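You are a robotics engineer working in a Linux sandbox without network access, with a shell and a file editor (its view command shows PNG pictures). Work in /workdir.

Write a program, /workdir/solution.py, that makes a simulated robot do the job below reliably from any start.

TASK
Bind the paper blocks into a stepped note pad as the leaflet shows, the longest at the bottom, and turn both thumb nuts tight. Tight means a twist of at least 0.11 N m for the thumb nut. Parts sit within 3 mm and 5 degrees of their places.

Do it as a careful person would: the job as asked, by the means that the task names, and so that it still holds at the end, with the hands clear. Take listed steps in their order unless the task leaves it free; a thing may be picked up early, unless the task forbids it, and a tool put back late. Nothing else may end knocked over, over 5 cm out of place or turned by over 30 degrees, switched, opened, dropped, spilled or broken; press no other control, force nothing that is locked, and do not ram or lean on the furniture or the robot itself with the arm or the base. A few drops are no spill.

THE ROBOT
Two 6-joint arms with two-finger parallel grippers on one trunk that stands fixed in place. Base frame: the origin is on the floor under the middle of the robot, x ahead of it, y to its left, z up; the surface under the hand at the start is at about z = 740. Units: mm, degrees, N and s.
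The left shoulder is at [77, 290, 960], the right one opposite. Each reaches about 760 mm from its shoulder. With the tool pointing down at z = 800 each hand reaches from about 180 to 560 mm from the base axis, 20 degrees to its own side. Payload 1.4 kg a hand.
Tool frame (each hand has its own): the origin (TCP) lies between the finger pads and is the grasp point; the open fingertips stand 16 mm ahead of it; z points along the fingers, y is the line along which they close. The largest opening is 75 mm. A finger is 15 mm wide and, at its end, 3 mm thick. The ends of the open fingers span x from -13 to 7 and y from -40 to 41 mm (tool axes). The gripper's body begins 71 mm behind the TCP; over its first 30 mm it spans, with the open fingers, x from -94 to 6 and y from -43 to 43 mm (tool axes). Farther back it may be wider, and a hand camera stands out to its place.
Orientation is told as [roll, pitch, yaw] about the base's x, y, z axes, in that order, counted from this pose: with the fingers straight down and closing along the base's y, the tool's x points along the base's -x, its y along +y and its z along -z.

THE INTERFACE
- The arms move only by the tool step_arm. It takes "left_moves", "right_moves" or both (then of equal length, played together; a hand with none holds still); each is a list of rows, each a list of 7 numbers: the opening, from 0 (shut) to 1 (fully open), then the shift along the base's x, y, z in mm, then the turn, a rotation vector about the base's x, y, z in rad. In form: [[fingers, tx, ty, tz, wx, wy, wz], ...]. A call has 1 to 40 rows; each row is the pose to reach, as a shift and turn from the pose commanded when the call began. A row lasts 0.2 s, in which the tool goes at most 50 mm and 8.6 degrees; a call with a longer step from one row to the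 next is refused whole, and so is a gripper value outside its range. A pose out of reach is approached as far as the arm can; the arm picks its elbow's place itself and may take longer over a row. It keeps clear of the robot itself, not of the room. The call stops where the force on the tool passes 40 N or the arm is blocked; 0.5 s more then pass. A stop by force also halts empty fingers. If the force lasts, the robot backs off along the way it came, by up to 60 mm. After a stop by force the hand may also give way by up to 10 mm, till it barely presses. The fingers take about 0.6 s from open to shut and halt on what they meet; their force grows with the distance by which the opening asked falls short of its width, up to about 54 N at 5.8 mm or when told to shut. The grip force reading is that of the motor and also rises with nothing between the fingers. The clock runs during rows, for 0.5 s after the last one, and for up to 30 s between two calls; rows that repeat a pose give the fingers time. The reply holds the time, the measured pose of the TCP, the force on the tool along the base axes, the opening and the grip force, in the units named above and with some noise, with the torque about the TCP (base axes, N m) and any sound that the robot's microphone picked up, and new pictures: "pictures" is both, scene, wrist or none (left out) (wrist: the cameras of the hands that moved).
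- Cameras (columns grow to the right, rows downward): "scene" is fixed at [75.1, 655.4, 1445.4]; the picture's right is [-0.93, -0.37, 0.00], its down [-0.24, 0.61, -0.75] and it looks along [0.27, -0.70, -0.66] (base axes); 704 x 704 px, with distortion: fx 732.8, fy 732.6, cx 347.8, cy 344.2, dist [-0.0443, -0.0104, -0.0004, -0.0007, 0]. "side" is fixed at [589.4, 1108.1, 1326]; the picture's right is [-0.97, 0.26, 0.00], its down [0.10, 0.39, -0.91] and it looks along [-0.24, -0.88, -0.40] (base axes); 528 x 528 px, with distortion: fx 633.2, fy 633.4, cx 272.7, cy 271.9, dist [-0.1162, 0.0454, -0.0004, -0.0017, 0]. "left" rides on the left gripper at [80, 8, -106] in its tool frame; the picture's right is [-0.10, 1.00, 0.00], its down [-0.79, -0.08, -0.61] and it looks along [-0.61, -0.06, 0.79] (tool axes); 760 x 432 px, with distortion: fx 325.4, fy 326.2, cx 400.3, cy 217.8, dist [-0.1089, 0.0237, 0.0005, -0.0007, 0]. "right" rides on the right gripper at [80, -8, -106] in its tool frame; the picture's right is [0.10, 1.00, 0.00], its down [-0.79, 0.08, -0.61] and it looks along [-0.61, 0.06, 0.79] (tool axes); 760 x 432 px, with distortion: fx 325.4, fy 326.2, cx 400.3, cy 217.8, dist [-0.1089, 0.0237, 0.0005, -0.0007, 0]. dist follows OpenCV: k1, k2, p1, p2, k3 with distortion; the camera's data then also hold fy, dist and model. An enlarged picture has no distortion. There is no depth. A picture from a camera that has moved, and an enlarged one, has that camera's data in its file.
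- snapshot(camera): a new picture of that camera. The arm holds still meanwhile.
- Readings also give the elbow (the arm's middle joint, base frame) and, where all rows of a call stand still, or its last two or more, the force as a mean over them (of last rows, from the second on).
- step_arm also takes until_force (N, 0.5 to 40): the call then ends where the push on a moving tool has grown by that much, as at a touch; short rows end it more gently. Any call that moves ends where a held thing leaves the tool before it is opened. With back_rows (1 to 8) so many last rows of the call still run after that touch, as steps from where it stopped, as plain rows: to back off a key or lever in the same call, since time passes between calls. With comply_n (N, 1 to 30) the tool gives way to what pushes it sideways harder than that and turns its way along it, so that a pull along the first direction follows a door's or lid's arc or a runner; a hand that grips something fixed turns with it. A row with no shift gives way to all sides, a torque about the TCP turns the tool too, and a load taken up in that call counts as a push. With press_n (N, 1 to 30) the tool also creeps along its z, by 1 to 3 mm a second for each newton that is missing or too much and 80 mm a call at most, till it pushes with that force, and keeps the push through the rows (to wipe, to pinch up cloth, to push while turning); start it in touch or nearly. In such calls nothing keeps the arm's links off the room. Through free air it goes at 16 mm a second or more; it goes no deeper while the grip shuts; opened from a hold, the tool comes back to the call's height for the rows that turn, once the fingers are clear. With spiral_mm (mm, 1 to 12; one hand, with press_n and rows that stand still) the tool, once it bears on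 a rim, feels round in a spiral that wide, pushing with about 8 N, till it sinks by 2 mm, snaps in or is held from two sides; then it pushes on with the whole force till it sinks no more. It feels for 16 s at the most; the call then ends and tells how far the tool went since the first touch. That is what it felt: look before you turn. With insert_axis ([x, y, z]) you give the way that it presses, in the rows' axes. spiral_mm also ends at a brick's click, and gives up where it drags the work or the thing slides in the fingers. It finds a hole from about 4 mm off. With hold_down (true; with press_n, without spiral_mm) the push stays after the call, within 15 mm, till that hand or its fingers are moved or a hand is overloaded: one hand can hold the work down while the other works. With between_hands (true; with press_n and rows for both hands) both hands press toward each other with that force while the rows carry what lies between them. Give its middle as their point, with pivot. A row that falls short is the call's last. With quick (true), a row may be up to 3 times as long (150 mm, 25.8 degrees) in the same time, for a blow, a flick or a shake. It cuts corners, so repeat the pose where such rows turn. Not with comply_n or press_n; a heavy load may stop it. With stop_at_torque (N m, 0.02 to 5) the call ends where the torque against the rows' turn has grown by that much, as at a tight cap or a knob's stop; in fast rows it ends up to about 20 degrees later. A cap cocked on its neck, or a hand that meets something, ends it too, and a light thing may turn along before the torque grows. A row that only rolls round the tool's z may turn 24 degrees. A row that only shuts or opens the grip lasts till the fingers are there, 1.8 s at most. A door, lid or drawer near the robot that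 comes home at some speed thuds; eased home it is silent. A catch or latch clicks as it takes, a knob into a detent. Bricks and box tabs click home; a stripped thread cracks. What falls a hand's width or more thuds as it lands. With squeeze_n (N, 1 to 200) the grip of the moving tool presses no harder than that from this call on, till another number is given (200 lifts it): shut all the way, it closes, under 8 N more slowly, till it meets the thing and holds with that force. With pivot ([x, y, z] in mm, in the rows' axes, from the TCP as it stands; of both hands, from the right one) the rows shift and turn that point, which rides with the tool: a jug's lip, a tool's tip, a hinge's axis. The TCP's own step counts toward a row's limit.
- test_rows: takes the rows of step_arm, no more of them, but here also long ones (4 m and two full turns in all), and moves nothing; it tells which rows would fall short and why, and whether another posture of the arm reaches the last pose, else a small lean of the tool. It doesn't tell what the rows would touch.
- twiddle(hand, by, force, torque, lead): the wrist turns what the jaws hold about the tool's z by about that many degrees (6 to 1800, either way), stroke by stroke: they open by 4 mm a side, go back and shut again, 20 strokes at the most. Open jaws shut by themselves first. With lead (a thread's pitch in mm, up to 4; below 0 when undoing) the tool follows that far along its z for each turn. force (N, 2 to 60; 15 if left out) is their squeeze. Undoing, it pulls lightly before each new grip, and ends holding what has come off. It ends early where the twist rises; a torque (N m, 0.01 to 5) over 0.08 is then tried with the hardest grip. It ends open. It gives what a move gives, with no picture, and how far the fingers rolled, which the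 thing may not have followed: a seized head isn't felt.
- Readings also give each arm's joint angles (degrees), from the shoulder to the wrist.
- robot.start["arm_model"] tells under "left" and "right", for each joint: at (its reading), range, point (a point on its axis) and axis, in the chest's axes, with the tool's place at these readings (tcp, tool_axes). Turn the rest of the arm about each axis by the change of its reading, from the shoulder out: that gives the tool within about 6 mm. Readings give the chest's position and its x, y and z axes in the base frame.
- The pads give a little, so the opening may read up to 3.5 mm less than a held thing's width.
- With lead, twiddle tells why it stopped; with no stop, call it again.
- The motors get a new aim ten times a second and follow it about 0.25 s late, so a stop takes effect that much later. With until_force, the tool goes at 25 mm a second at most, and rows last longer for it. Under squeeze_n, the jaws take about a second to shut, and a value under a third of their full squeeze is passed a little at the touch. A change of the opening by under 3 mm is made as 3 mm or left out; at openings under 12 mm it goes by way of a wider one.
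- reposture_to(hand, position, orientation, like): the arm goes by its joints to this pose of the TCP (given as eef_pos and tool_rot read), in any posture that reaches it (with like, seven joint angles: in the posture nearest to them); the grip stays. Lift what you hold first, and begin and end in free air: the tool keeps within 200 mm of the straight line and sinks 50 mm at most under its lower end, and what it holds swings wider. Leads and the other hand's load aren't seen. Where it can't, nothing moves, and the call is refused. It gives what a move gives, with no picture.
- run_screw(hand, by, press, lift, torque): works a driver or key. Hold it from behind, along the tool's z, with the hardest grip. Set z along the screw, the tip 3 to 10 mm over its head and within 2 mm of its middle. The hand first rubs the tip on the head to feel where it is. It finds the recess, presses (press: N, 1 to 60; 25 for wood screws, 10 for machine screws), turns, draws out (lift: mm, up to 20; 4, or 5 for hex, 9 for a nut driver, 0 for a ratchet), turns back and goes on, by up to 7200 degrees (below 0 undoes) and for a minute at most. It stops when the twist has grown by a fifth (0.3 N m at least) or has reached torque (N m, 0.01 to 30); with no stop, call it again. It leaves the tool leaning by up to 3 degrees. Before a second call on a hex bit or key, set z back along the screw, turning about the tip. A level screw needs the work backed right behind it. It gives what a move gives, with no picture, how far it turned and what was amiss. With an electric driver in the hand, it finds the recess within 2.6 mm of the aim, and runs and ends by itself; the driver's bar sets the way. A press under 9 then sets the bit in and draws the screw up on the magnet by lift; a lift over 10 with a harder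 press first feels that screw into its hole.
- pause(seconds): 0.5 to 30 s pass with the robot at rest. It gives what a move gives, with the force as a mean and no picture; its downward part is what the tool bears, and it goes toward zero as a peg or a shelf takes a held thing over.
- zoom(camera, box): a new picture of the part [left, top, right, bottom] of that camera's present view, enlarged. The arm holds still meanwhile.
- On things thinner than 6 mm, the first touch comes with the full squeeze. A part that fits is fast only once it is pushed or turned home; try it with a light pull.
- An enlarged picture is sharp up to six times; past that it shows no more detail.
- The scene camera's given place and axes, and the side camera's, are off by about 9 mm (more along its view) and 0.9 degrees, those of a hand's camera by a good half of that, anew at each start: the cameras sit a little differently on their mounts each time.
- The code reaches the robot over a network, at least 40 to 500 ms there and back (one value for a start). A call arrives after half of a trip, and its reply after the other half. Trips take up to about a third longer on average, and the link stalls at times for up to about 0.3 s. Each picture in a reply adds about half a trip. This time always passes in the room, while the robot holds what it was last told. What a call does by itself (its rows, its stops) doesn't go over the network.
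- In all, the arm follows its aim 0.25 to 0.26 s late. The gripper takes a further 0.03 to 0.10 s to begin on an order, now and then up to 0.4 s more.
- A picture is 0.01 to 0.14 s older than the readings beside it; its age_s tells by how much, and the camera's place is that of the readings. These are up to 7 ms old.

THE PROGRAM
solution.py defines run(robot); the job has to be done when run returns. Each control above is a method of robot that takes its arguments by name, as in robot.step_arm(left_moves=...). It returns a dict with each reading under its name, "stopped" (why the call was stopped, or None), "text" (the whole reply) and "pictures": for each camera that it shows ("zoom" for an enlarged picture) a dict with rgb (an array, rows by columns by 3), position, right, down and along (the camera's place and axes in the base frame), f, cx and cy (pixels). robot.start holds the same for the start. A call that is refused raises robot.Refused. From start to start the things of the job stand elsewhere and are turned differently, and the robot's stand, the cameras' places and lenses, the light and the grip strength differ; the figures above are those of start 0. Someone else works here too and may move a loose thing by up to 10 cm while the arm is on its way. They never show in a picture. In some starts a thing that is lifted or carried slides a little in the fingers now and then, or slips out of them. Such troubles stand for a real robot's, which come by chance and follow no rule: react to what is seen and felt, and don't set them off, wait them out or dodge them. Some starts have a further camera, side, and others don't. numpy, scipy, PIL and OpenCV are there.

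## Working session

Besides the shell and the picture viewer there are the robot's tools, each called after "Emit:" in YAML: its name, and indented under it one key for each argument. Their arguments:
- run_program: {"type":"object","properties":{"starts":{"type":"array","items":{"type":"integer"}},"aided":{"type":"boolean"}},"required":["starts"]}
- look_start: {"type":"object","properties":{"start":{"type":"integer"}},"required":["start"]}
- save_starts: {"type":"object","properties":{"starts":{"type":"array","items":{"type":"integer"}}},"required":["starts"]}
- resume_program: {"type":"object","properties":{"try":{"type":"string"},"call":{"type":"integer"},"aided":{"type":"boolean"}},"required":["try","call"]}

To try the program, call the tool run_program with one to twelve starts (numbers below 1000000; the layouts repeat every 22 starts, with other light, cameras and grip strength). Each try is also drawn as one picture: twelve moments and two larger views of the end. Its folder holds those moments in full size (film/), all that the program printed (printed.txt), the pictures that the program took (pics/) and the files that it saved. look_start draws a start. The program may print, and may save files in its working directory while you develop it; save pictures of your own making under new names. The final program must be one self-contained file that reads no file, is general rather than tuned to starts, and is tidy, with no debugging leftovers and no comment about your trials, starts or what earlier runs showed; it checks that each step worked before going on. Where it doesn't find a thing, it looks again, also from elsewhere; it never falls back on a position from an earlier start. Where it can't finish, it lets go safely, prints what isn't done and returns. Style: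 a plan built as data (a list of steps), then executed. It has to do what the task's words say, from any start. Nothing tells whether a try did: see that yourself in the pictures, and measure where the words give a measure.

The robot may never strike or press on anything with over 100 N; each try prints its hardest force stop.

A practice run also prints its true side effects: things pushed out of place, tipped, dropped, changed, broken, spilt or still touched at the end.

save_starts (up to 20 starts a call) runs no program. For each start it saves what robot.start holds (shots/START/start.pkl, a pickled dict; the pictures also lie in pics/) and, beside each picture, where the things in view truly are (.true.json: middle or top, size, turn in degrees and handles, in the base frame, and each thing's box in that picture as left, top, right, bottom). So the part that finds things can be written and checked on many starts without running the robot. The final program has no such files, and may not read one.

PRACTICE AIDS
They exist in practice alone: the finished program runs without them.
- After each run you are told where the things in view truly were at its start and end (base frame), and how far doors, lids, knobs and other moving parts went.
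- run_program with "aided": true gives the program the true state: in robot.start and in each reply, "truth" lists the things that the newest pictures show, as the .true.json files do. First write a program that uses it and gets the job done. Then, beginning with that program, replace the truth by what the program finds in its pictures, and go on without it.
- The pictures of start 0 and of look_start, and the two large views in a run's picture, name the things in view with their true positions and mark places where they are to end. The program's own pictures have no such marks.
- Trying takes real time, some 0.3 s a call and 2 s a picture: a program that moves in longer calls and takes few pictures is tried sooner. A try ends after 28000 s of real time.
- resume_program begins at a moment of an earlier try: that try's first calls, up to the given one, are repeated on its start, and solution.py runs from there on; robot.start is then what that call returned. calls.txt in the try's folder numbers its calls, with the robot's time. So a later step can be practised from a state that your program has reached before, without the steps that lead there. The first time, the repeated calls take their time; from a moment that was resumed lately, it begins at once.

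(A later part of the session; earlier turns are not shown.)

```bash
cd /workdir; grep -v creep runs/058_start177/log.txt | cut -c1-200; ls runs/058_start177/dbg
```

```text
== 12 screw the left thumb nut down  call 0 t 0  
   sides   [50]
   sides   [50]
identify #1 thumb  True share 0.83 col 0.70 marks 0.50 [-178.4   38.     0.9] 0.04 0.00 0
  down #2 thumb  0.79 [-0.2  0.3 -0.7] 0.56
grip  thumb  left 14.80 30.00 [-1.9  0.5  5.5]
DROP   4 9
!!   could not screw the left thumb nut down: the thumb nut slipped out of the left hand
   sides   [24]
nut #3 thumb  0.45 0.00 0.24 [ 0.1 -1.4  7.5]
   sides   [24]
   way up   90/-45:0.51 90/-90:0.34 90/-60:0.33 0/-0:0.30
   sides   [46]
   sides   [46]
identify #4 thumb  True share 0.75 col 0.90 marks 0.46 [-49.2  41.7   1. ] -47.70 0.06 90
right  thumb  left 90 [-120.     0.     0.8] 60.00
nogrip  thumb  1 0s
nogrip  thumb  1 0s
nogrip  thumb  0 0s
nogrip  thumb  0 0s
   way up   90/-45:0.49 90/-60:0.30 90/135:0.30 90/120:0.28
   sides   [45]
   sides   [45]
identify #5 thumb  True share 0.77 col 0.89 marks 0.45 [-48.6  42.1   0.9] -47.60 0.06 90
!!   could not screw the left thumb nut down: there is no way to take the thumb nut
right  thumb  left 90 [-120.     0.     0.8] 60.00
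nogrip  thumb  1 0s
nogrip  thumb  1 0s
nogrip  thumb  0 0s
nogrip  thumb  0 0s
   way up   90/-45:0.50 90/135:0.30 90/-60:0.29 90/-30:0.27
   sides   [44]
   sides   [44]
identify #6 thumb  True share 0.76 col 0.90 marks 0.44 [-48.5  42.    0.9] -47.82 0.06 90
!!   could not screw the left thumb nut down: there is no way to take the thumb nut
right  thumb  left 90 [-120.     0.     0.8] 60.00
nogrip  thumb  1 0s
nogrip  thumb  1 0s
nogrip  thumb  0 0s
nogrip  thumb  0 0s
   way up   90/-45:0.50 90/-60:0.29 90/135:0.29 90/120:0.27
   sides   [44]
   sides   [44]
identify #7 thumb  True share 0.71 col 0.90 marks 0.44 [-48.5  42.1   0.8] -48.03 0.05 90
!!   could not screw the left thumb nut down: there is no way to take the thumb nut
!!   not done: screw the left thumb nut down; screw the right thumb nut down; tighten the right thumb nut; tighten the left thumb nut; take the hands clear
001.jpg
002.jpg
003.jpg
004.jpg
005.jpg
006.jpg
007.jpg
```

```bash
cd /workdir; ls; ls dev src; wc -l src/*.py; cat solution.py | head -50
```

```text
dev
pics
runs
shots
solution.py
src
start0
tab.py
views
dev:
__pycache__
build.py
c1.py
cal.pkl
cal1.py
cal2.py
cal3.py
cam.py
cmp.py
coarse.py
dv.py
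e1.py
e2.py
e3.py
e4.py
e5.py
ed.py
edge.py
f1.py
final.py
final_054.py
findcall.py
fing.py
fing2.py
finger.pkl
fr.py
h.py
inj.py
jig.py
k1.py
k2.py
k3.py
k4.py
k5.py
k6.py
k7.py
k8.py
k9.py
kin.py
mont.py
n1.py
n2.py
n3.py
n4.py
nd.py
nd2.py
nr.py
p1.py
p2.py
par.pkl
pb.py
q1.py
q10.py
q11.py
q12.py
q2.py
q3.py
q4.py
q5.py
q6.py
q7.py
q8.py
q9.py
r1.py
res.py
rp.py
s1.py
s2.py
s3.py
s4.py
s5.py
s6.py
slips.py
sol.py
sol_054.py
src_054
summ.py
t1.py
t2.py
t3.py
t4.py
t5.py
t6.py
t7.py
t8.py
u1.py
u2.py
u3.py
u4.py
u5.py
u6.py
u7.py
u8.py
u9.py
v1.py
w1.py
w2.py
w3.py
w4.py
w5.py
w6.py
wrap.py

src:
a_geom.py
b_arm.py
c_view.py
d_jig.py
e_hand.py
f_parts.py
f_search.py
g_room.py
h_cell.py
i_job.py
   91 src/a_geom.py
  251 src/b_arm.py
  226 src/c_view.py
  114 src/d_jig.py
  121 src/e_hand.py
  158 src/f_parts.py
  145 src/f_search.py
  131 src/g_room.py
  151 src/h_cell.py
  384 src/i_job.py
 1772 total
import sys; sys.path.insert(0,'/workdir/dev')
from inj import *
def run(robot):
    st=startno(); rb=Dropper(robot); job=load(glob.glob('/workdir/runs/053_start%d'%st)[0]+'/job12.pkl',rb)
    INJ.update(job=job,seed=SEED,steps={12,13}); HOOK.update(first=12,stop=14,most=5)
    try: execute(job,make_plan(job)[12:])
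    except Stop: pass
SEED=1
```

```bash
cd /workdir; cat src/f_parts.py
```

```text
# ---------------------------------------------------------------- the parts
# A part's frame: origin in the middle of its underside, x toward its holes, z up.

HOLE_RADIUS, HOLE_INSET, WIDTH, LABEL = 3.25, 10.5, 56, (-26.4, 2.2, -22.3, 22.3)
NUT_RADIUS, NUT_HEIGHT, COLLAR_RADIUS, COLLAR_HEIGHT = 8, 15, 5.5, 5
NUTS_PLACE = (POST_X - 9, POST_X + 9, -POST_Y - 9, POST_Y + 9, 30, POST_TOP + NUT_HEIGHT + 3)
NUT_PROFILE = np.array([(2.6, 0, 0), (5.5, 0, 0), (5.5, 0, 4), (7.85, 0, 5), (7.85, 0, 14), (7.0, 0, 15)])
BRASS, NUT_CORNER, FALLEN_CORNER = (0.09, -0.56), flat((-2, 0, 5.5)), flat((-2, 0, 1.5))
PLATES = [          # from the bottom up: name, length, thickness, tint, and whether it has a label
    ("purple paper block", 134, 3, (0.08, 0.68)), ("blue paper block", 126, 3, (-0.41, 0.62)),
    ("teal paper block", 118, 3, (-0.72, 0.30)), ("green paper block", 110, 3, (-0.51, -0.04)),
    ("yellow paper block", 102, 3, (0.02, -0.46)), ("orange paper block", 94, 3, (0.32, -0.27)),
    ("red paper block", 86, 3, (0.58, 0.19)), ("pink paper block", 78, 3, (0.19, 0.38)),
    ("front cover", 70, 2, (0.09, -0.12), True), ("binding bar", 22, 5, (0.14, -0.17))]


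def rectangle(box, count):
    """The edges round a box's top, with so many points on each."""
    top = corners(box)[4:]
    return np.vstack([segment(top[k - 1], top[k], norm(top[k] - top[k - 1]) / count) for k in range(4)])


class Part:
    pose = None             # where it was last seen
    mounted = False         # whether it is on the posts
    tried = ()              # the hands and tilts with which it has been reached for
    ways = (0,)             # the turns that leave its outline alike but not the part
    shaken = False          # whether it may have fallen over
    tumble = 0              # by how many degrees it has; its frame stays upright all the same


class Plate(Part):
    """A paper block, the cover or the bar: a flat box with two holes."""
    squeeze, lean, smooth = 10, 10, True

    def __init__(self, name, length, thickness, tint, label=False):
        self.name, self.length, self.thickness = name, length, thickness
        self.box = (-length / 2, length / 2, -WIDTH / 2, WIDTH / 2, 0, thickness)
        self.two_way = length < WIDTH           # the bar has its holes along its middle
        self.headings, self.ways = (range(0, 180, 6), (0,)) if self.two_way else (range(0, 360, 6), (0, 180))
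        self.holes = X * (0 if self.two_way else length / 2 - HOLE_INSET)
        self.spots = self.holes + grid([0], (POST_Y, -POST_Y), [thickness])
        self.marks = np.vstack([ring(spot, HOLE_RADIUS, 64 if self.two_way else 12) for spot in self.spots])
        face = grid(np.linspace(-1, 1, 2 if self.two_way else 7) * (length / 2 - 3.5), np.linspace(-24.5, 24.5, 7), [thickness])
        self.patches = [(tint, face)]
        if label:
            self.marks = np.vstack([self.marks, rectangle((*LABEL, 0, thickness), 8)])
            self.patches = [(tint, face[face[:, 0] > 9]), (WHITE, grid((-20, -5), (-15, -5, 5, 15), [thickness]))]
        self.outline = np.vstack([rectangle(self.box, 12), self.marks[::5 if self.two_way else 1]])
        self.close_range = corners(self.box)
        self.around = rectangle(np.add(self.box, (-4, 4, -4, 4, 0, 0)), 6)[:, :3]

    def features(self, eye):
        """Its four sides and its marks."""
        return np.split(self.outline, (12, 24, 36, 48))

    def edges(self, eye):
        edges = np.vstack([box_edges(self.box, 1.5), self.marks])
        return edges[~hidden(edges[:, :3], eye, self.box)]

    def grips(self, rough):
        """Ways to hold it: cost, frame of the fingertips' lowest corner, width held, and turns that leave it alike."""
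        if self.two_way:
            along = range(-19, 14, 4) if rough else [-3]
            return [(cost + dear + abs(x + 3) / 2, flat((0, 0, 0), yaw) @ flat((x, 0, -depth)), width, (0, 180))
                    for dear, yaws, width, xs in ((0, (0, 180), WIDTH, [-2.5]), (30, (90, -90), self.length, along))
                    for yaw in yaws for x in xs for cost, depth in ((0, 2), (2, -0.7), (25, -2))]
        depths = ((0, 4.5), (25, 1.5), (50, -0.6))
        square = [(cost + 0.25 * abs(x + 4) + 0.5 * max(0, x - self.holes[0] + 25), flat((x, 0, -depth)), WIDTH, (0,))
                  for x in np.arange(-28, 21, 4.0) if x > 6 - self.length / 2 for cost, depth in depths]
        backward = [(cost + 60, flat((x, 0, -depth), 180), WIDTH, (0,)) for x in (-10, 4, 18) for cost, depth in depths]
        askew = [(cost + 70, flat((x, 0, -depth), 16 * way) @ frame(rot(X * rad(3 * way))), WIDTH + 4, (0,))
                 for x in (-16, -28) for cost, depth in depths[:2] for way in (1, -1) if rough]
        rolled = [(cost + 80 + abs(roll) + abs(x) / 2, flat((x, 0, -depth - WIDTH / 2 * np.tan(rad(abs(roll))))) @ frame(rot(X * rad(roll))),
                   WIDTH - 3, (0,)) for x in np.arange(10 - self.length / 2, self.length / 2, 9) for cost, depth in depths[1:]
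                  for roll in (0, 5, -5, 10, -10, 17, -17, 25, -25) if rough]
        return square + backward + askew + rolled


def tumbled(angle):
    """The frame that a nut's shape is given in, when it has fallen over by this angle about the y axis."""
    pose = frame(rot(-Y * rad(angle))) @ frame(origin=-Z * NUT_HEIGHT / 2)
    return shifted(pose, -Z * apply(pose, np.r_[NUT_PROFILE, NUT_PROFILE * (-1, 1, 1)])[:, 2].min())


class Nut(Part):
    """A thumb nut. It is knurled, and so is best measured in pictures that are not enlarged."""
    name, thickness, squeeze, lean, smooth = "thumb nut", NUT_HEIGHT, 25, 0.1, False
    box, holes, spots, headings = (-NUT_RADIUS, NUT_RADIUS, -NUT_RADIUS, NUT_RADIUS, 0, NUT_HEIGHT), np.zeros(3), np.zeros((0, 3)), [0]
    outline = ring(Z * NUT_HEIGHT, NUT_RADIUS - 0.7, 24)
    close_range = corners((-50, 50, -50, 50, 0, NUT_HEIGHT))
    around = ring(Z * 11, NUT_RADIUS + 6, 16)[:, :3]
    patches = [(BRASS, np.vstack([ring(Z * height, radius, 8) for height, radius in ((NUT_HEIGHT, 4.5), (7, 4))])[:, :3])]

    def grips(self, rough):
        ways = [(yaw, lift) for yaw in ((0, 180) if self.tumble == 90 else range(-120, 121, 15)) for lift in (0, 5)[:1 + rough]]
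        if rough and self.tumble == 90:
            ways += product((90, -90), (0, 5, 9))           # by its two ends
        corner = FALLEN_CORNER if self.tumble else NUT_CORNER
        return [(abs(yaw) / 15 + 5 * lift, flat(Z * lift, yaw) @ corner, 2 * NUT_RADIUS, (-yaw,)) for yaw, lift in ways]

    def rims_and_ridges(self, eye):
        """All that an enlarged picture shows of it, whichever way up it lies."""
        shape = tumbled(self.tumble)
        eye, (radii, _, heights) = apply(inv(shape), eye), NUT_PROFILE.T
        lines = [ring(Z * height, radius, 44) for radius, height in zip(radii, heights)]
        lines += [flanks(np.zeros(3), radii[k], *heights[k:k + 2], eye, 0.85) for k in (1, 3)]
        lines += [segment(at, at + Z * 7.5, 1.5) for at in ring(Z * 6, radii[3], 24)[:, :3] if at[:2] @ eye[:2] > 2.4 * norm(eye)]
        edges = np.vstack(lines)
        rays = edges[:, None, :3] + np.outer(np.arange(0.5, 20, 0.5), eye / norm(eye))
        edges = edges[(norm(rays[..., :2], axis=2) > np.interp(rays[..., 2], heights[1:], radii[1:], 0, 0) - 0.15).all(1)]
        return np.c_[apply(shape, edges[:, :3]), edges[:, 3:6] @ shape[:3, :3].T, edges[:, 6]]

    def features(self, eye):
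        return [self.rims_and_ridges(eye) if self.tumble else self.outline]

    def edges(self, eye):
        def near_side(edges):
            return ((eye - edges[:, :3]) * edges[:, :3] * (1, 1, 0)).sum(1) > 0

        if self.tumble:
            return self.rims_and_ridges(eye)
        knurl = (COLLAR_HEIGHT, NUT_HEIGHT - 1)
        rims = np.vstack([ring(np.zeros(3), COLLAR_RADIUS, 36)] + [ring(Z * height, NUT_RADIUS - 0.15, 48) for height in knurl])
        edges = np.vstack([rims[near_side(rims)], flanks(np.zeros(3), COLLAR_RADIUS, 0, COLLAR_HEIGHT, eye, 0.7)])
        sight, top = eye - edges[:, :3], ring(Z * NUT_HEIGHT, NUT_RADIUS - 0.7, 48)
        under = edges[:, :2] + sight[:, :2] * np.maximum(COLLAR_HEIGHT - edges[:, 2:3], 0) / np.maximum(sight[:, 2:], 1e-3)
        return np.vstack([edges[norm(under, axis=1) > NUT_RADIUS - 0.3], top[~near_side(top)],
                          flanks(np.zeros(3), NUT_RADIUS - 0.1, *knurl, eye, 1)])


def fit_part(part, views, pose, prior, widths=(3, 2, 1.5, 1), expected=None):
    """Fit a part's pose to views. Returns the pose and the share of its edges that were found."""
    sights = [(view, part.edges(apply(inv(pose), view.pose[:3, 3]))) for view in views]
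    pose, _, share = fit_edges(sights, pose, prior, widths, expected)
    return pose, share


def fit_held(part, views, tool_pose, hold, slack):
    """Fit a part that lies between the fingers and may have slid or tipped there by about slack (mm, degrees).

    Returns the pose and the share of its edges that were found, less a toll for having moved.
    """
    def fit(start):
        pose, share = fit_part(part, views, start, prior, (4, 3, 2, 1.5, 1))
        slip = offset(pose, tool_pose @ hold)
        return pose, share - 0.005 * (norm(slip[:3]) + np.degrees(norm(slip[3:])))

    slides, tips = np.linspace(-slack, slack, 13), rad(np.linspace(-slack, slack, 7))
    poses = [tool_pose @ frame(rot(Y * tip), TIP + (x, 0, z)) @ shifted(hold, -TIP) for x in slides for z in slides for tip in tips]
    edges = part.edges(apply(inv(tool_pose @ hold), views[0].pose[:3, 3]))[::2]
    scores = sum(edge_scores(view, edges, poses, slack / 4 * (1 + 2 * k)) for k, view in enumerate(views))
    starts = [tool_pose @ hold] + [poses[k] for k in np.argsort(-scores)[:4]]
    axes = np.kron(np.eye(2), hold[:3, :3])
    prior = axes.T @ spread_of((slack, 0.6, slack), (1.2, slack, 1.2)) @ axes
    return max(map(fit, starts), key=lambda found: found[1])
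```

```bash
cd /workdir; cat src/i_job.py
```

```text
# ---------------------------------------------------------------- the job

ASIDE = (-120, 0)           # where things are put that are in the way
TIP_CLEARANCE = 4.5         # fingertips that open lower over the stack than this may drag its top block along
PITCH_PER_DEGREE = 0.8 / 360
RUN_SQUEEZE, FIRM_SQUEEZE = 15, 55      # the firm grip slips round a nut at about 0.2 N m
RESISTING, TIGHT, JAMMED = 0.2, 0.15, 0.45      # torques, as read, at which a stroke ends


class Job(Cell):
    level = BOARD[5]        # the top of the stack
    last_seen = None        # where the part in work was last known to be

    def take(self, part, hand, grip, width):
        """Pick a part up with this hold on it. Returns whether it did; if not, where it lies is noted anew."""
        planned, tumble = part.pose, part.tumble
        part.tried += ((hand, 180 - lean_of(grip)),)
        self.travel(hand, shifted(planned @ grip, Z * 40), grip=open_for(width))
        view = self.look(hand)
        if not (view and self.identify(part, hand, view, planned, known=True)):
            self.search([part], planned[:3, 3])
            return False
        goal, alike = part.pose @ grip, part.tumble == tumble and abs(yaw_of(inv(planned) @ part.pose)) < 25
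        if not (alike and can_close(hand, goal, width, FIXTURES + self.things(part), 0.7)):
            return False
        hand.move(hand.nose_up(shifted(goal, Z * 16), TIP, 1.8))
        hand.glide(TIP, apply(goal, TIP) + Z * 6, step=1.2)
        for _ in range(3):
            hand.glide(TIP, apply(part.pose @ grip, TIP), step=1.2)
            view = self.look(hand) or hand.view_of(hand.snapshot())
            pose, share = fit_part(part, [view], part.pose, spread_of((1.5, 1.5, 0.3), (0.3, 0.3, 1.5)))
            miss = apply(inv(pose) @ view.pose @ inv(hand.mount), TIP) - apply(grip, TIP)
            LOG("  down", part, [view], pose, share, miss, colour_share(part, view, pose))
            if share < 0.45 or colour_share(part, view, pose) < TINTED:
                self.search([part], planned[:3, 3])
                return False
            part.pose = pose
            if (abs(miss) < (3, 2.5, 1.2)).all() and has_room(hand, shifted(pose @ grip, Z * miss[2]), [width], self.things(part)):
                break
        else:
            return False
        hold = inv(closed_on(part, inv(part.pose) @ hand.pose))
        hand.fingers(0, squeeze_n=part.squeeze)
        hand.part, hand.hold, hand.width = part, hold, width
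        self.last_seen, part.pose = part.pose[:3, 3], None
        LOG("grip", part, None, None, hand.name, hand.opening, 180 - lean_of(grip), apply(grip, TIP))
        if not hand.holds():
            hand.let_go()
            self.search([part], planned[:3, 3])
            return False
        hand.move(shifted(hand.pose, Z * 30))
        return True

    def reach_for(self, part, targets, hands):
        """Take a part so that it can be brought to the targets, or else make way for that.

        Returns the hand and the turn to give the targets, or None while the part is not in the hand.
        """
        near = [other for other in self.parts if other is not part and not other.mounted and other.pose is not None
                and norm((other.pose - part.pose)[:2, 3]) < 150]
        over = [other for other in near if lies_on(other, part) and other.pose[2, 3] > part.pose[2, 3] - 8]
        near = [other for other in near if other in over + self.nuts or not lies_on(part, other)]
        way = None if over else choose_grip(hands, part, part.pose, targets, FIXTURES + self.things(part))
        if way is None and not self.clear_way(part, targets, hands, over, near):
            self.search(near + [part], part.pose[:3, 3])
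            raise Trouble(f"there is no way to take the {part.name}")
        return (way[0], way[3]) if way and self.take(part, *way[:3]) else None

    def fetch(self, part, targets, hands):
        """Get a part into a hand that can bring it to the targets. Returns the hand and the turn to give the targets."""
        for _ in range(8):
            if part.pose is None:
                self.search([part], self.last_seen)
            taken = self.right(part) if part.tumble else self.reach_for(part, targets, hands)
            if taken:
                return taken
        raise Trouble(f"the {part.name} cannot be picked up")

    def right(self, nut):
        """Work toward standing a fallen nut up: give it most of a quarter turn and let it rock through the rest."""
        tipped = tumbled(nut.tumble - RIGHTING_TURN) @ inv(tumbled(nut.tumble))
        for hand in sorted(self.hands, key=lambda hand: abs(hand.heading_to(nut.pose[:3, 3]))):
            for place in self.places_for(hand, nut, tipped @ gripping(FALLEN_CORNER, RIGHTING_TILT), 2 * NUT_RADIUS, ASIDE):
                LOG("right", nut, None, None, hand.name, nut.tumble, place[:3, 3], yaw_of(place))
                taken = self.reach_for(nut, [place @ tipped], [hand])
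                if taken:
                    self.put_down(hand, place @ tipped @ taken[1])
                    self.search([nut], place[:3, 3])
                return
        raise Trouble("there is no room to stand the thumb nut up")

    def clear_way(self, part, targets, hands, over, near):
        """Move what hinders the taking of a part, or else that part to where it is easier to take."""
        def can_take(pose, *but):
            return choose_grip(hands, part, pose, targets, FIXTURES + self.things(part, *but))

        if over:
            return any(self.set_aside(other) for other in sorted(over, key=lambda other: -other.pose[2, 3]))
        near = sorted(near, key=lambda other: other.box[1]) if can_take(part.pose, *near) else []
        return (any(can_take(part.pose, other) and self.set_aside(other) for other in near)
                or self.set_aside(part, can_take) or self.shove(part))

    def shove(self, part):
        """Push a plate that is hemmed in along with the shut fingers. Returns whether there is a way to."""
        way = isinstance(part, Plate) and choose_shove(self.hands, part, self.things(part))
        if way:
            hand, start, push = way
            LOG("shove", part, None, None, hand.name, apply(start, TIP), 180 - lean_of(start), push)
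            self.travel(hand, shifted(start, Z * 40), grip=0)
            self.look(hand)
            hand.move(shifted(start, Z * 8))
            self.look(hand)
            hand.move(start)
            hand.go(shifted(start, push), step=5, free=False, until_force=20)
            hand.move(shifted(hand.pose, Z * 12 - push / 6), shifted(hand.pose, Z * 50))
            self.search([part], part.pose[:3, 3] + push)
        return bool(way)

    def places_for(self, hand, part, grip, width, near):
        """Free places, the nearest first, where a hand with this hold on a part can lay it down."""
        things = FIXTURES + self.things(part)
        return (place for place in free_places(part, self.things(), near)
                if can_close(hand, shifted(place @ grip, Z * 6), width, things) and elbow_bend(hand, [place @ grip]) > 35)

    def set_aside(self, part, suits=None):
        """Move a part to a free place that suits, or from where it can be taken again. Returns whether there is a way to."""
        def can_lift(pose, hands=self.hands):
            return choose_grip(hands, part, pose, [], FIXTURES + self.things(part))

        hands = sorted(self.hands, key=lambda hand: abs(hand.heading_to(part.pose[:3, 3])))
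        for hand, grip, width, _ in filter(None, (can_lift(part.pose, [hand]) for hand in hands)):
            for place in filter(suits or can_lift, islice(self.places_for(hand, part, closed_on(part, grip), width, ASIDE), 0, 160, 8)):
                LOG("aside", part, None, None, hand.name, place[:3, 3], yaw_of(place))
                if self.take(part, hand, grip, width):
                    self.put_down(hand, place)
                return True
        return False

    def put_down(self, hand, place):
        """Lay what the hand holds down at this place."""
        part = hand.part
        self.travel(hand, shifted(place, Z * 20) @ inv(hand.hold))
        self.inspect(hand)
        goal = place @ inv(hand.hold)
        tips = apply(goal, np.vstack([finger(TIP_POINTS[:6], opening, way) for opening in (hand.width, 70) for way in (1, -1)]))
        lift = max((floor_under(tips, FIXTURES) - tips[:, 2]).max() + 1, 0.3)
        hand.move(shifted(goal, Z * (lift + 6)))
        hand.glide(TIP, apply(goal, TIP) + Z * lift, step=1.2, dive=0.3, free=False)
        hand.let_go()
        part.pose = place

    def inspect(self, hand):
        """See where the hand is and how its part sits in it. Returns whether the part was made out."""
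        part, shot, pose = hand.part, hand.snapshot(), hand.pose @ hand.hold
        close = hand.enlarge(hand.view_of(shot), apply(pose, corners((-30, 12, -30, 30, 0, 4)) + part.holes), 25)
        views, _ = hand.locate([shot, close], self.things() + [(pose, part.box)])
        tool_pose, fits = views[0].pose @ inv(hand.mount), []
        for slack in (5, 14):
            fits.append(fit_held(part, views, tool_pose, hand.hold, slack))
            if fits[-1][1] > 0.65:
                break
        pose, seen = max(fits, key=lambda fit: fit[1])
        LOG("inspect", part, views, pose, _, seen, "slip", offset(inv(tool_pose @ hand.hold) @ pose, np.eye(4)),
            "at", np.r_[apply(pose, part.holes), rotvec(pose[:3, :3])])
        if seen > 0.53:
            hand.hold = inv(hand.pose) @ pose
        return seen > 0.53

    def lower_onto_posts(self, hand, seat, depth):
        """Lower the held part, in line with its seat, till the posts' tips are this deep in its holes."""
        part = hand.part
        spot = apply(seat, part.holes) * (1, 1, 0)

        def goal(height):
            return shifted(seat, Z * (height - seat[2, 3])) @ inv(hand.hold)

        def glide(height, **options):
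            hand.glide(apply(hand.hold, part.holes), spot + Z * (POST_TOP + height), **options)

        for height in (14, 28, 42):
            self.travel(hand, goal(POST_TOP + height))
            if self.inspect(hand):
                break
        else:
            raise Trouble(f"the {part.name} is not made out between the fingers")
        for _ in range(6):
            if not has_room(hand, goal(POST_TOP), [hand.width], []):
                break
            hand.move(hand.nose_up(goal(POST_TOP + 13), apply(hand.hold, part.holes), 1.8))
            glide(7, step=1.2)
            self.inspect(hand)
            glide(2.5)
            for beyond in (3, 5):
                glide(-depth - beyond, free=False)
                seen, off = self.inspect(hand), apply(hand.pose @ hand.hold, part.holes) - spot
                if not seen or off[2] > POST_TOP - 0.7 or norm(off[:2]) > 3:
                    break
                if off[2] < POST_TOP - depth:
                    return
        raise Trouble(f"the {part.name} does not go onto the posts")

    def seated(self, part, seat, hand):
        """Look whether a plate lies on the stack with the posts through its holes."""
        view = self.look(hand) or hand.view_of(hand.snapshot())
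        views = [view, hand.close_up(view, apply(seat, corners((-30, 12, -30, 30, 0, 4)) + part.holes), 25)]
        pose, _ = fit_part(part, views, seat, spread_of((1.5, 1.5, 0.2), (0.2, 0.2, 1.5)), (4, 3, 2, 1.5, 1))
        pose, share = fit_part(part, views, pose, spread_of(1.5, 1.5))
        off, colour = offset(pose, seat), colour_share(part, view, pose)
        LOG("seated", part, views, pose, share, colour, off)
        return share > 0.55 and share + colour > 1.25 and (abs(off - np.r_[0, 0, 0.5, 0, 0, 0]) < (3.5, 3.5, 2.2, *rad((4, 4, 4)))).all()

    def view_pad(self):
        """Bring a hand to where it sees the posts."""
        for hand, pose in self.viewpoints(np.array([POST_X - 15, 0, self.level]), 190, self.hands)[:1]:
            self.travel(hand, pose, grip=75)
            return hand
        raise Trouble("no hand can look at the posts")

    def thread(self, part):
        """Put a plate over the posts and down on the stack."""
        seat = flat(np.array([POST_X, 0, self.level]) - part.holes)
        if part.pose is not None or not self.seated(part, seat, self.view_pad()):
            hand, turn = self.fetch(part, [seat, shifted(seat, Z * (POST_TOP + 12 - self.level))], self.hands)
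            self.lower_onto_posts(hand, seat @ turn, 2.2)
            lift = TIP_CLEARANCE - apply(inv(hand.hold), TIP)[2]
            if self.level + lift < apply(hand.pose @ hand.hold, part.holes)[2] - 1.5:
                hand.move(shifted(seat @ turn, Z * lift) @ inv(hand.hold), step=3, free=False)
            hand.let_go()
            if not (self.seated(part, seat, hand) or self.seated(part, seat, self.view_pad())):
                raise Trouble(f"the {part.name} does not lie flat on the stack")
        part.pose, part.mounted = seat, True
        self.level += part.thickness

    def stroke_plan(self, post):
        """The hand, its hold on a nut on this post, and the headings between which it can swing."""
        plans = []
        for hand in self.hands:
            middle = hand.heading_to(post)
            for tilt in range(24, 49, 3):
                grip = gripping(NUT_CORNER, tilt)
                for half in (55, 47, 40, 30, 20):
                    poses = [flat(post, middle + part * half) @ grip for part in (-1, 0, 1)]
                    if elbow_bend(hand, poses) > 45 and all(has_room(hand, pose, [28], SURFACES) for pose in poses):
                        plans.append((tilt + max(tilt - 39, 0) - half, hand, grip, (middle + half, middle - half)))
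                        break
        if not plans:
            raise Trouble("no hand can turn the nut")
        return min(plans, key=lambda plan: plan[0])[1:]

    def nut_on_post(self, nut, post, hand):
        """Look for the nut on its post. Returns its height over the bar, or None."""
        view, nut.tumble = self.look(hand) or hand.view_of(hand.snapshot()), 0
        fits = [fit_part(nut, [view], flat(post + Z * height), spread_of((0.7, 0.7, 2), 0.3)) for height in (0, 2, 4, 6)]
        pose, share = max(fits, key=lambda fit: fit[1])
        off = pose[:3, 3] - post
        LOG("nut", nut, [view], pose, share, colour_share(nut, view, pose), faintest(nut, view, pose), off)
        if share + faintest(nut, view, pose) < 0.85 or norm(off[:2]) > 3:
            return None
        nut.pose = pose
        return off[2]

    def start_nut(self, nut, post):
        """Set a nut on a post and give it its first turn."""
        hand, _, ends = self.stroke_plan(post)
        first, last = np.mean(ends) + 12, np.mean(ends) - 25
        hand, turn = self.fetch(nut, [flat(post, first), flat(post, last), flat(post + Z * 20, first)], [hand])
        hand.hold = hand.hold @ inv(turn)
        self.lower_onto_posts(hand, flat(post, first), 0.7)
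        nut.mounted = True
        hand.swing(inv(hand.hold), post * (1, 1, 0) + Z * (POST_TOP - 3), last, free=False)
        hand.let_go(30)

    def strokes(self, nut, post):
        """Bring a hand round the nut on a post. Returns functions that tell the nut's height and give it one stroke."""
        hand, grip, (first, last) = self.stroke_plan(post)
        middle = flat(post, (first + last) / 2) @ grip

        def height():
            found = self.nut_on_post(nut, post, hand)
            if found is None:
                nut.pose, nut.mounted, self.last_seen = None, False, post
                raise Trouble("the thumb nut is not on its post")
            return found

        def stroke(squeeze, torque, most=180):
            """Returns the angle turned, and whether the twist grew by this torque."""
            centre, spare = np.r_[post[:2], nut.pose[2, 3]], max(first - last - most, 0) / 2
            hand.swing(grip, centre, first - spare)
            hand.fingers(0, squeeze_n=squeeze)
            gripped = abs(hand.opening - 2 * NUT_RADIUS) < 3
            stopped = gripped and hand.swing(grip, centre, last + spare, free=False, stop_at_torque=torque) or ""
            turned = first - spare - yaw_of(hand.pose @ inv(grip))
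            LOG("stroke", None, None, None, squeeze, torque, hand.opening, turned, hand.reply[hand.name + "_torque"][2],
                apply(hand.pose @ inv(grip), np.zeros(3)) - centre, bool(stopped), hand)
            hand.fingers(open_for(2 * NUT_RADIUS))
            if not gripped or stopped and "torque" not in stopped and "left the tool" not in stopped:
                raise Trouble(stopped or "the fingers miss the thumb nut")
            nut.pose[2, 3] = max(centre[2] - PITCH_PER_DEGREE * turned, post[2])
            return turned, "torque" in stopped

        self.travel(hand, shifted(middle, Z * 35), grip=open_for(2 * NUT_RADIUS))
        above = height()
        hand.move(shifted(middle, Z * (above + 17)))
        hand.move(shifted(middle, Z * height()))
        return height, stroke

    def screw_down(self, nut, side):
        """Start a nut on its post and run it down, with a light grip, till it meets the bar."""
        post = np.array([POST_X, side * POST_Y, self.level])
        if not nut.mounted and (nut.pose is not None or self.nut_on_post(nut, post, self.view_pad()) is None):
            self.start_nut(nut, post)
        nut.mounted = True
        height, stroke = self.strokes(nut, post)
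        heights = [height()]
        while heights[-1] > 1 and (len(heights) < 4 or heights[-1] < heights[-4] - 1):
            turned = 0
            while turned < min(1, heights[-1] - 0.3) / PITCH_PER_DEGREE:
                turned += max(stroke(RUN_SQUEEZE, JAMMED)[0], 30)
            heights.append(height())
        if heights[-1] > 2:
            raise Trouble("the thumb nut does not run down its post")

    def tighten(self, nut, side):
        """Turn a nut with a firm grip till it resists, and on till the fingers slip round it."""
        if not nut.mounted:
            self.screw_down(nut, side)
        height, stroke = self.strokes(nut, np.array([POST_X, side * POST_Y, self.level]))
        slips = 0
        for _ in range(12):
            if slips < 2 and stroke(FIRM_SQUEEZE, RESISTING)[1]:
                stroke(FIRM_SQUEEZE, JAMMED, 50)
                slips += 1
        if not stroke(FIRM_SQUEEZE, TIGHT)[1] or height() > 2:
            raise Trouble("the thumb nut is not tight on the bar")

    def recover(self):
        """After a mishap: lay down whatever is held, unless it is on the thread, and open the fingers."""
        for nut in self.nuts:
            nut.shaken = True
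        for hand in self.hands:
            part = hand.part
            if part and not part.mounted:
                for place in islice(self.places_for(hand, part, inv(hand.hold), hand.width, hand.pose[:2, 3] - (60, 0)), 0, 30, 10):
                    if not (hand.part and hand.holds()) or self.attempt(f"lay the {part.name} down", self.put_down, hand, place):
                        break
            if hand.part or hand.grip == 0:
                self.last_seen = hand.pose[:3, 3]
                hand.let_go()

    def finish(self):
        for hand in self.hands:
            self.park(hand)


def make_plan(job):
    """The steps of the job: what each is called, what does it, and with what."""
    plan = [("find the jig", job.find_jig, ()), ("find the parts", job.find_parts, ())]
    plan += [(f"put the {plate.name} on the posts", job.thread, (plate,)) for plate in job.plates]
    nuts = list(zip(("left", "right"), job.nuts, (1, -1)))
    plan += [(f"screw the {name} thumb nut down", job.screw_down, (nut, side)) for name, nut, side in nuts]
    plan += [(f"tighten the {name} thumb nut", job.tighten, (nut, side)) for name, nut, side in nuts[::-1]]
    return plan + [("take the hands clear", job.finish, ())]


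def execute(job, plan):
    """Do the steps in order, each with a few tries."""
    for index, (name, action, arguments) in enumerate(plan):
        STEP_HOOK(job, index, name)
        for _ in range(4):
            if job.attempt(name, action, *arguments):
                break
            job.attempt("free the hands", job.recover)
        else:
            job.attempt("take the hands clear", job.finish)
            print("not done:", "; ".join(step[0] for step in plan[index:]))
            return
    print("done")


def run(robot):
    job = Job(robot)
    execute(job, make_plan(job))
```

```bash
cd /workdir; cat src/g_room.py src/h_cell.py
```

```text
# ---------------------------------------------------------------- room for the hand

TIP = np.array([5.2, 0, 16])            # the fingertips' lowest corner when the tool leans forward
HAND_POINTS = grid((-94, 6), np.linspace(-56, 56, 5), (-101, -60))
TIP_POINTS = np.array([np.array(a) + (np.array(b) - a) * part for part in (0, 0.1, 0.2, 0.35, 0.55, 0.75, 1) for a, b in (
    ((5.2, 0, 16), (5, 0, -12)), ((5.2, 3, 16), (5, 8.5, -12)), ((0, 0, 16), (-10, 0, -12)), ((0, 3, 16), (-10, 7, -12)),
    ((-5.7, 0, 16), (-28, 0, -10)), ((-5.7, 3, 16), (-28, 4, -10)))])
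TILTS = range(0, 49, 3)
RIGHTING_TILT, RIGHTING_TURN = 45, 75       # a fallen nut is taken at this tilt, and the hand then tips back by this much


def gripping(corner, tilt):
    """The tool's pose that puts the fingertips' lowest corner at the origin of this frame."""
    return corner @ tool((0, 0, 0), 0, tilt) @ frame(origin=-TIP)


def closed_on(part, grip):
    """The tool's pose in a part's frame once the fingers, closing from this pose, have squared and centred the part."""
    tip = apply(grip, TIP)
    grip = flat(tip, -wrap(yaw_of(grip), 90) * isinstance(part, Plate)) @ shifted(grip, -tip)
    across = rot(Z * rad(yaw_of(grip))) @ Y
    return shifted(grip, -across * (across @ tip))


def open_for(width):
    return min(width + 12, 75)


def pokes(points, things, side, above):
    """Whether a point comes within these margins of a thing, given as (pose, box)."""
    for pose, box in things:
        local = (points - pose[:3, 3]) @ pose[:3, :3]
        if ((local > np.subtract(box[0::2], side)) & (local < np.add(box[1::2], (side, side, above)))).all(1).any():
            return True
    return False


def has_room(hand, pose, openings, things, margin=1.5):
    """Whether the fingers, at these openings, the gripper and its camera are clear of the things and the room."""
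    tips = apply(pose, np.vstack([finger(TIP_POINTS, opening, way) for opening in openings for way in (1, -1)]))
    body, camera = apply(pose, HAND_POINTS), apply(pose, hand.mount[None, :3, 3])
    everything = np.vstack([tips - (8, 0, 0), body, camera + (15, -20, 0)])
    if (everything[:, 0] - LEAFLET_FOOT - everything[:, 2] * np.tan(LEAFLET_LEAN) > -15).any():
        return False
    if tips[:, 2].min() < margin - 1.3 or camera[0, 2] < 28 or everything[:, 1].min() < WALL:
        return False
    return not (pokes(tips, things, margin, margin - 1.3) or pokes(body, things, 5, 5) or pokes(camera, things, 25, 22))


def can_close(hand, pose, width, things, margin=1.5):
    """Whether the hand can come down to this pose and close on this width."""
    openings = np.linspace(width, open_for(width), 3)
    return all(has_room(hand, shifted(pose, Z * lift), openings, things, margin) for lift in (0, 8))


def elbow_bend(hand, poses):
    """The least bend of the elbow at these poses; 0 where one is out of reach or near a joint's limit or the deck."""
    angles, least = hand.rest, 180
    for pose in poses:
        angles, miss = hand.solve(pose, angles, margin=4)
        if miss > 0.5 or not hand.clears_deck(angles):
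            return 0
        least = min(least, angles[2])
    return least


def choose_grip(hands, part, pose, targets, things):
    """The best way to take a part from a pose to the targets, or None.

    Returns the hand, the tool's pose in the part's frame, the width held and the turn to give the targets.
    """
    grips, tilts = part.grips(rough=not targets), [RIGHTING_TILT] if targets and part.tumble else TILTS
    options = sorted((grip[0] + tilt + 3 * max(tilt - 36, 12 - tilt, 0), tilt, k) for k, grip in enumerate(grips) for tilt in tilts)
    best, lowest = None, np.inf
    for cost, tilt, k in options:
        if cost >= lowest:
            break
        _, corner, width, turns = grips[k]
        grip = gripping(corner, tilt)
        if not can_close(hands[0], pose @ grip, width, things):
            continue
        for hand in hands:
            taking = elbow_bend(hand, [pose @ grip, shifted(pose @ grip, Z * 45)])
            for turn in [flat((0, 0, 0), yaw) for yaw in turns if taking > LEAST_BEND]:
                goals = [target @ turn @ grip for target in targets]
                placing = elbow_bend(hand, goals) * all(has_room(hand, shifted(goal, Z * 5), [width], []) for goal in goals[:1])
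                total = cost + max(60 - placing, 0) + max(50 - taking, 0) + 2 * (hand.way * pose[1, 3] < 0)
                total += sum(4 + 8 * (abs(tilt - earlier) < 5) for other, earlier in part.tried if other is hand)
                if placing > LEAST_BEND and total < lowest:
                    best, lowest = (hand, grip, width, turn), total
    return best


def choose_shove(hands, part, things):
    """A way to push a plate along by one end, near its lower edge, so that it swings away from what that edge lies against.

    Returns the hand, the tool's pose behind the plate and the shift to make, or None.
    """
    low, far = -np.sign(part.pose[2, 1]) or 1, np.sign(part.pose[0, 0]) or 1
    for end, length, veer, inset, depth in product((far, -far), (50, 25), (0.25, 0.12, 0), (4, 7, 11, 16, 28), (3, 0)):
        push = rot(Z * rad(yaw_of(part.pose))) @ (-end, -low * veer, 0) * (length + 8)
        reached = apply(shifted(part.pose, push), underside(part, 0))
        if reached[:, 0].max() > LEAFLET_FOOT or pokes(reached, [thing for thing in things if thing[1] == Nut.box], 8, 5):
            continue
        tip = apply(part.pose, (end * (part.length / 2 + 8), low * (WIDTH / 2 - inset), 0)) - Z * depth
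        for tilt, hand in product(TILTS[2::2], sorted(hands, key=lambda hand: abs(hand.heading_to(tip)))):
            poses = [shifted(gripping(flat(tip, wrap(yaw_of(part.pose), 180)), tilt), push * k / 8) for k in range(9)]
            if (all(has_room(hand, pose, [0], FIXTURES + things) for pose in poses)
                    and has_room(hand, poses[0], [0], [(part.pose, part.box)]) and elbow_bend(hand, poses[::8]) > 35):
                return hand, poses[0], push
    return None


def lies_on(other, part):
    """Whether some of another part lies over this one or touches it."""
    points = apply(inv(part.pose) @ other.pose, underside(other, 0))
    return pokes(points[points[:, 2] > -2], [(np.eye(4), part.box)], 1, 40)


def free_places(part, others, near):
    """Poses in which a part would lie level and clear of the posts and the other parts, the nearest first."""
    spots, base = grid(np.arange(-160, 61, 10), np.arange(-280, 281, 20), (0, 30, -30, 60, -60, 90, -90)), underside(part, 0)
    clear = grid(*(np.linspace(low - 16, high + 16, 16) for low, high in (part.box[:2], part.box[2:4])), [0])
    for x, y, yaw in spots[np.argsort(norm(spots[:, :2] - near, axis=1) + 0.5 * abs(spots[:, 2]))]:
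        place = flat((x, y, 0), yaw)
        heights = floor_under(apply(place, base), FIXTURES)
        bearing = base[heights > heights.max() - 0.2]
        if (bearing @ ring(np.zeros(3), 1, 12)[:, :3].T).max(0).min() > 6 and not floor_under(apply(place, clear), others + PAD).any():
            yield shifted(place, Z * heights.max())


# ---------------------------------------------------------------- moving about and looking

TINTED = 0.17               # the least share of a part's top that shows its colour, even in the hand's shadow
SURVEY_HEIGHT = 270
SURVEY = [(-130, -150), (30, -150), (30, 150), (-130, 150)]
MORE_SPOTS = [(-50, -210), (-50, -330), (-50, 0), (-50, 230), (-150, -280), (-150, 0), (-150, 280), (50, -290), (50, 0), (50, 290)]


def viewpoint(hand, spot, height, heading, tilt):
    """Tool pose whose camera, at this height, sees the spot clear of the fingers."""
    sight, pose = rot(Z * rad(heading)) @ (np.tan(rad(tilt + 19)), 0, -1), tool((0, 0, 0), heading, tilt)
    return shifted(pose, spot - sight * (height - spot[2]) - apply(pose, hand.mount[:3, 3]))


class Cell:
    """The two hands, the jig and the parts on it."""

    def __init__(self, robot):
        self.robot, self.busy = robot, None
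        self.hands = [Hand(robot, name) for name in ("left", "right")]
        self.plates, self.nuts = [Plate(*row) for row in PLATES], [Nut(), Nut()]
        self.parts = self.plates + self.nuts

    def attempt(self, name, action, *arguments, **options):
        """Returns whether the action went through, and tells why if it did not."""
        try:
            action(*arguments, **options)
        except Exception as trouble:
            print(f"could not {name}: {trouble}")
            return False
        return True

    def things(self, *but):
        return [(part.pose, part.box) for part in self.parts if part not in but and part.pose is not None]

    def park(self, hand, ahead=380, height=1200, tilt=50):
        """Hold a hand up on its own side, where the other arm passes under it."""
        self.busy = hand
        self.travel(hand, hand.to_job @ tool((ahead, 20 + 320 * hand.way, height), 0, tilt))
        self.busy = None

    def travel(self, hand, goal, **options):
        """Go to a pose over the top of everything, with the other hand out of the way."""
        if self.busy not in (None, hand):
            self.park(self.busy)
        self.busy = hand
        hand.move(*hand.route(goal), **options)

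    def viewpoints(self, spot, height, hands, turn=0):
        """The hands and poses from which a spot can be seen, the best first."""
        options = []
        for hand in hands:
            toward = hand.heading_to(spot)
            for heading in (0, toward / 2, toward):
                for tilt in (0, 12, 24, 36):
                    pose = viewpoint(hand, spot, height, heading + turn, tilt)
                    if pose[2, 3] > 70 and has_room(hand, pose, [75], []) and elbow_bend(hand, [pose]) > 45:
                        options.append((tilt + 0.4 * abs(heading) + 0.3 * abs(toward) + 3 * (hand is not self.busy), hand, pose))
        return [option[1:] for option in sorted(options, key=lambda option: option[0])]

    def look(self, hand, rough=False):
        """A picture from where the hand is, placed in the job frame; None if the jig is not made out in it."""
        shot = hand.snapshot()
        for rough in (False, True)[rough:]:
            (view,), share = hand.locate([shot], self.things(), rough)
            if share > FOUND:
                return view
            LOG("look failed", None, [view], None, hand.name, rough, share)
        return None

    def calibrate(self, hand):
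        """Let a hand find its fingers, against the light leaflet, and then the jig. Returns whether it did."""
        spots = sorted(SURVEY, key=lambda spot: spot[0] - hand.way * spot[1])
        for _, pose in [found for spot in spots for found in self.viewpoints(np.r_[spot, 0], SURVEY_HEIGHT, [hand])[:1]][:3]:
            self.travel(hand, tool(pose[:3, 3], yaw_of(pose), 36), grip=75)
            if hand.find_fingers():
                hand.move(pose)
                view = self.look(hand, rough=True)
                if view:
                    hand.find_cast(view)
                    return True
        return False

    def find_jig(self):
        """Find the jig and keep the hands that can work on it."""
        hands, shots = {hand.name: hand for hand in self.hands}, self.robot.start["pictures"]
        for _ in range(2):
            for hand in hands.values():
                hand.to_job = flat((0, 0, -TABLE_HEIGHT))
            views = [hands[name].view_of(shot) if name in hands else View(shot, shifted(camera_pose(shot), -Z * TABLE_HEIGHT))
                     for name, shot in shots.items()]
            for jig in guess_jig(views):
                for hand in hands.values():
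                    self.park(hand)
                    hand.to_job = inv(shifted(jig, Z * TABLE_HEIGHT))
                able = [hand for hand in hands.values() if self.calibrate(hand)]
                if able:
                    self.hands = able
                    return
            for hand in hands.values():
                self.park(hand, 300, 1000, 15)
            shots = {name: self.robot.snapshot(camera=name)["pictures"][name] for name in shots}
        raise Trouble("the binding jig is not to be seen")

    def identify(self, part, hand, view, pose, known=False):
        """Look closely for a part about this pose and note where it is. Returns whether it is there."""
        depth, lean, steep, tinted, clear = (2, part.lean / 4, 0.25, TINTED, 0.75) if known else (8, part.lean, 0.4, 2 * TINTED, 0.85)
        others = [other for other in self.parts if other is not part and other.name == part.name and other.pose is not None]
        eye, things = view.pose[:3, 3], self.things(part, *others)
        pose = rested(part, pose, eye, things, 0 if known else 35) if part.shaken else hunt(part, view, pose, 2, depth, lean)
        if in_sight(part, view, pose, steep) < 0.4 or colour_share(part, view, pose) < tinted:
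            return False
        views = [view] + ([hand.close_up(view, apply(pose, part.close_range))] if part.smooth or part.shaken else [])
        if part.shaken:
            pose = way_up(part, views[-1], pose)
        fits = [measure(part, views, pose @ flat((0, 0, 0), yaw), things) for yaw in part.ways[:2 - known]]
        pose, share = max(fits, key=lambda fit: fit[1] + faintest(part, views[-1], fit[0]))
        colour, marks = colour_share(part, view, pose), faintest(part, views[-1], pose)
        twin = any(norm((other.pose - pose)[:2, 3]) < 10 for other in others)
        twin |= isinstance(part, Nut) and hidden(apply(pose, [Z * NUT_HEIGHT]), eye, NUTS_PLACE)[0]
        sunk = apply(pose, corners(part.box))[:, 2].min() < -4
        found = share > 0.52 and marks > 0.05 and share + marks > clear and colour > tinted and not (twin or sunk)
        LOG("identify", part, views, pose, found, "share", share, "col", colour, "marks", marks, pose[:3, 3], yaw_of(pose), lean_of(pose), part.tumble)
        if found:
            part.pose = pose
        return found

    def search(self, wanted, last_seen=None):
        """Look the bench over, from more and more sides, till the wanted parts are seen."""
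        spots = [(spot, SURVEY_HEIGHT, 0) for spot in SURVEY] + [(spot, 230, 0) for spot in MORE_SPOTS]
        spots += [(spot, 230, turn) for turn in (35, -35) for spot in SURVEY + MORE_SPOTS]
        if last_seen is not None:
            spots = [(last_seen[:2], SURVEY_HEIGHT, 0)] + sorted(spots, key=lambda s: norm(s[0] - last_seen[:2]) + 9 * abs(s[2]) - 3 * s[1])
        for part in wanted:
            part.pose = None
        for spot, height, turn in spots:
            for hand, pose in self.viewpoints(np.r_[spot, 0], height, self.hands, turn)[:1]:
                view = self.attempt("look from there", self.travel, hand, pose, grip=75) and self.look(hand)
                for part in [part for part in wanted if view and part.pose is None]:
                    for score, guess in candidates(part, view, 4):
                        likely = score > (1.2 if part.shaken else 1.5) and in_sight(part, view, guess) > 0.7
                        if likely and self.identify(part, hand, view, guess):
                            break
            if all(part.pose is not None for part in wanted):
                return
        raise Trouble("not to be seen: " + ", ".join(part.name for part in wanted if part.pose is None))

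    def find_parts(self):
        self.search([part for part in self.parts if part.pose is None])
```

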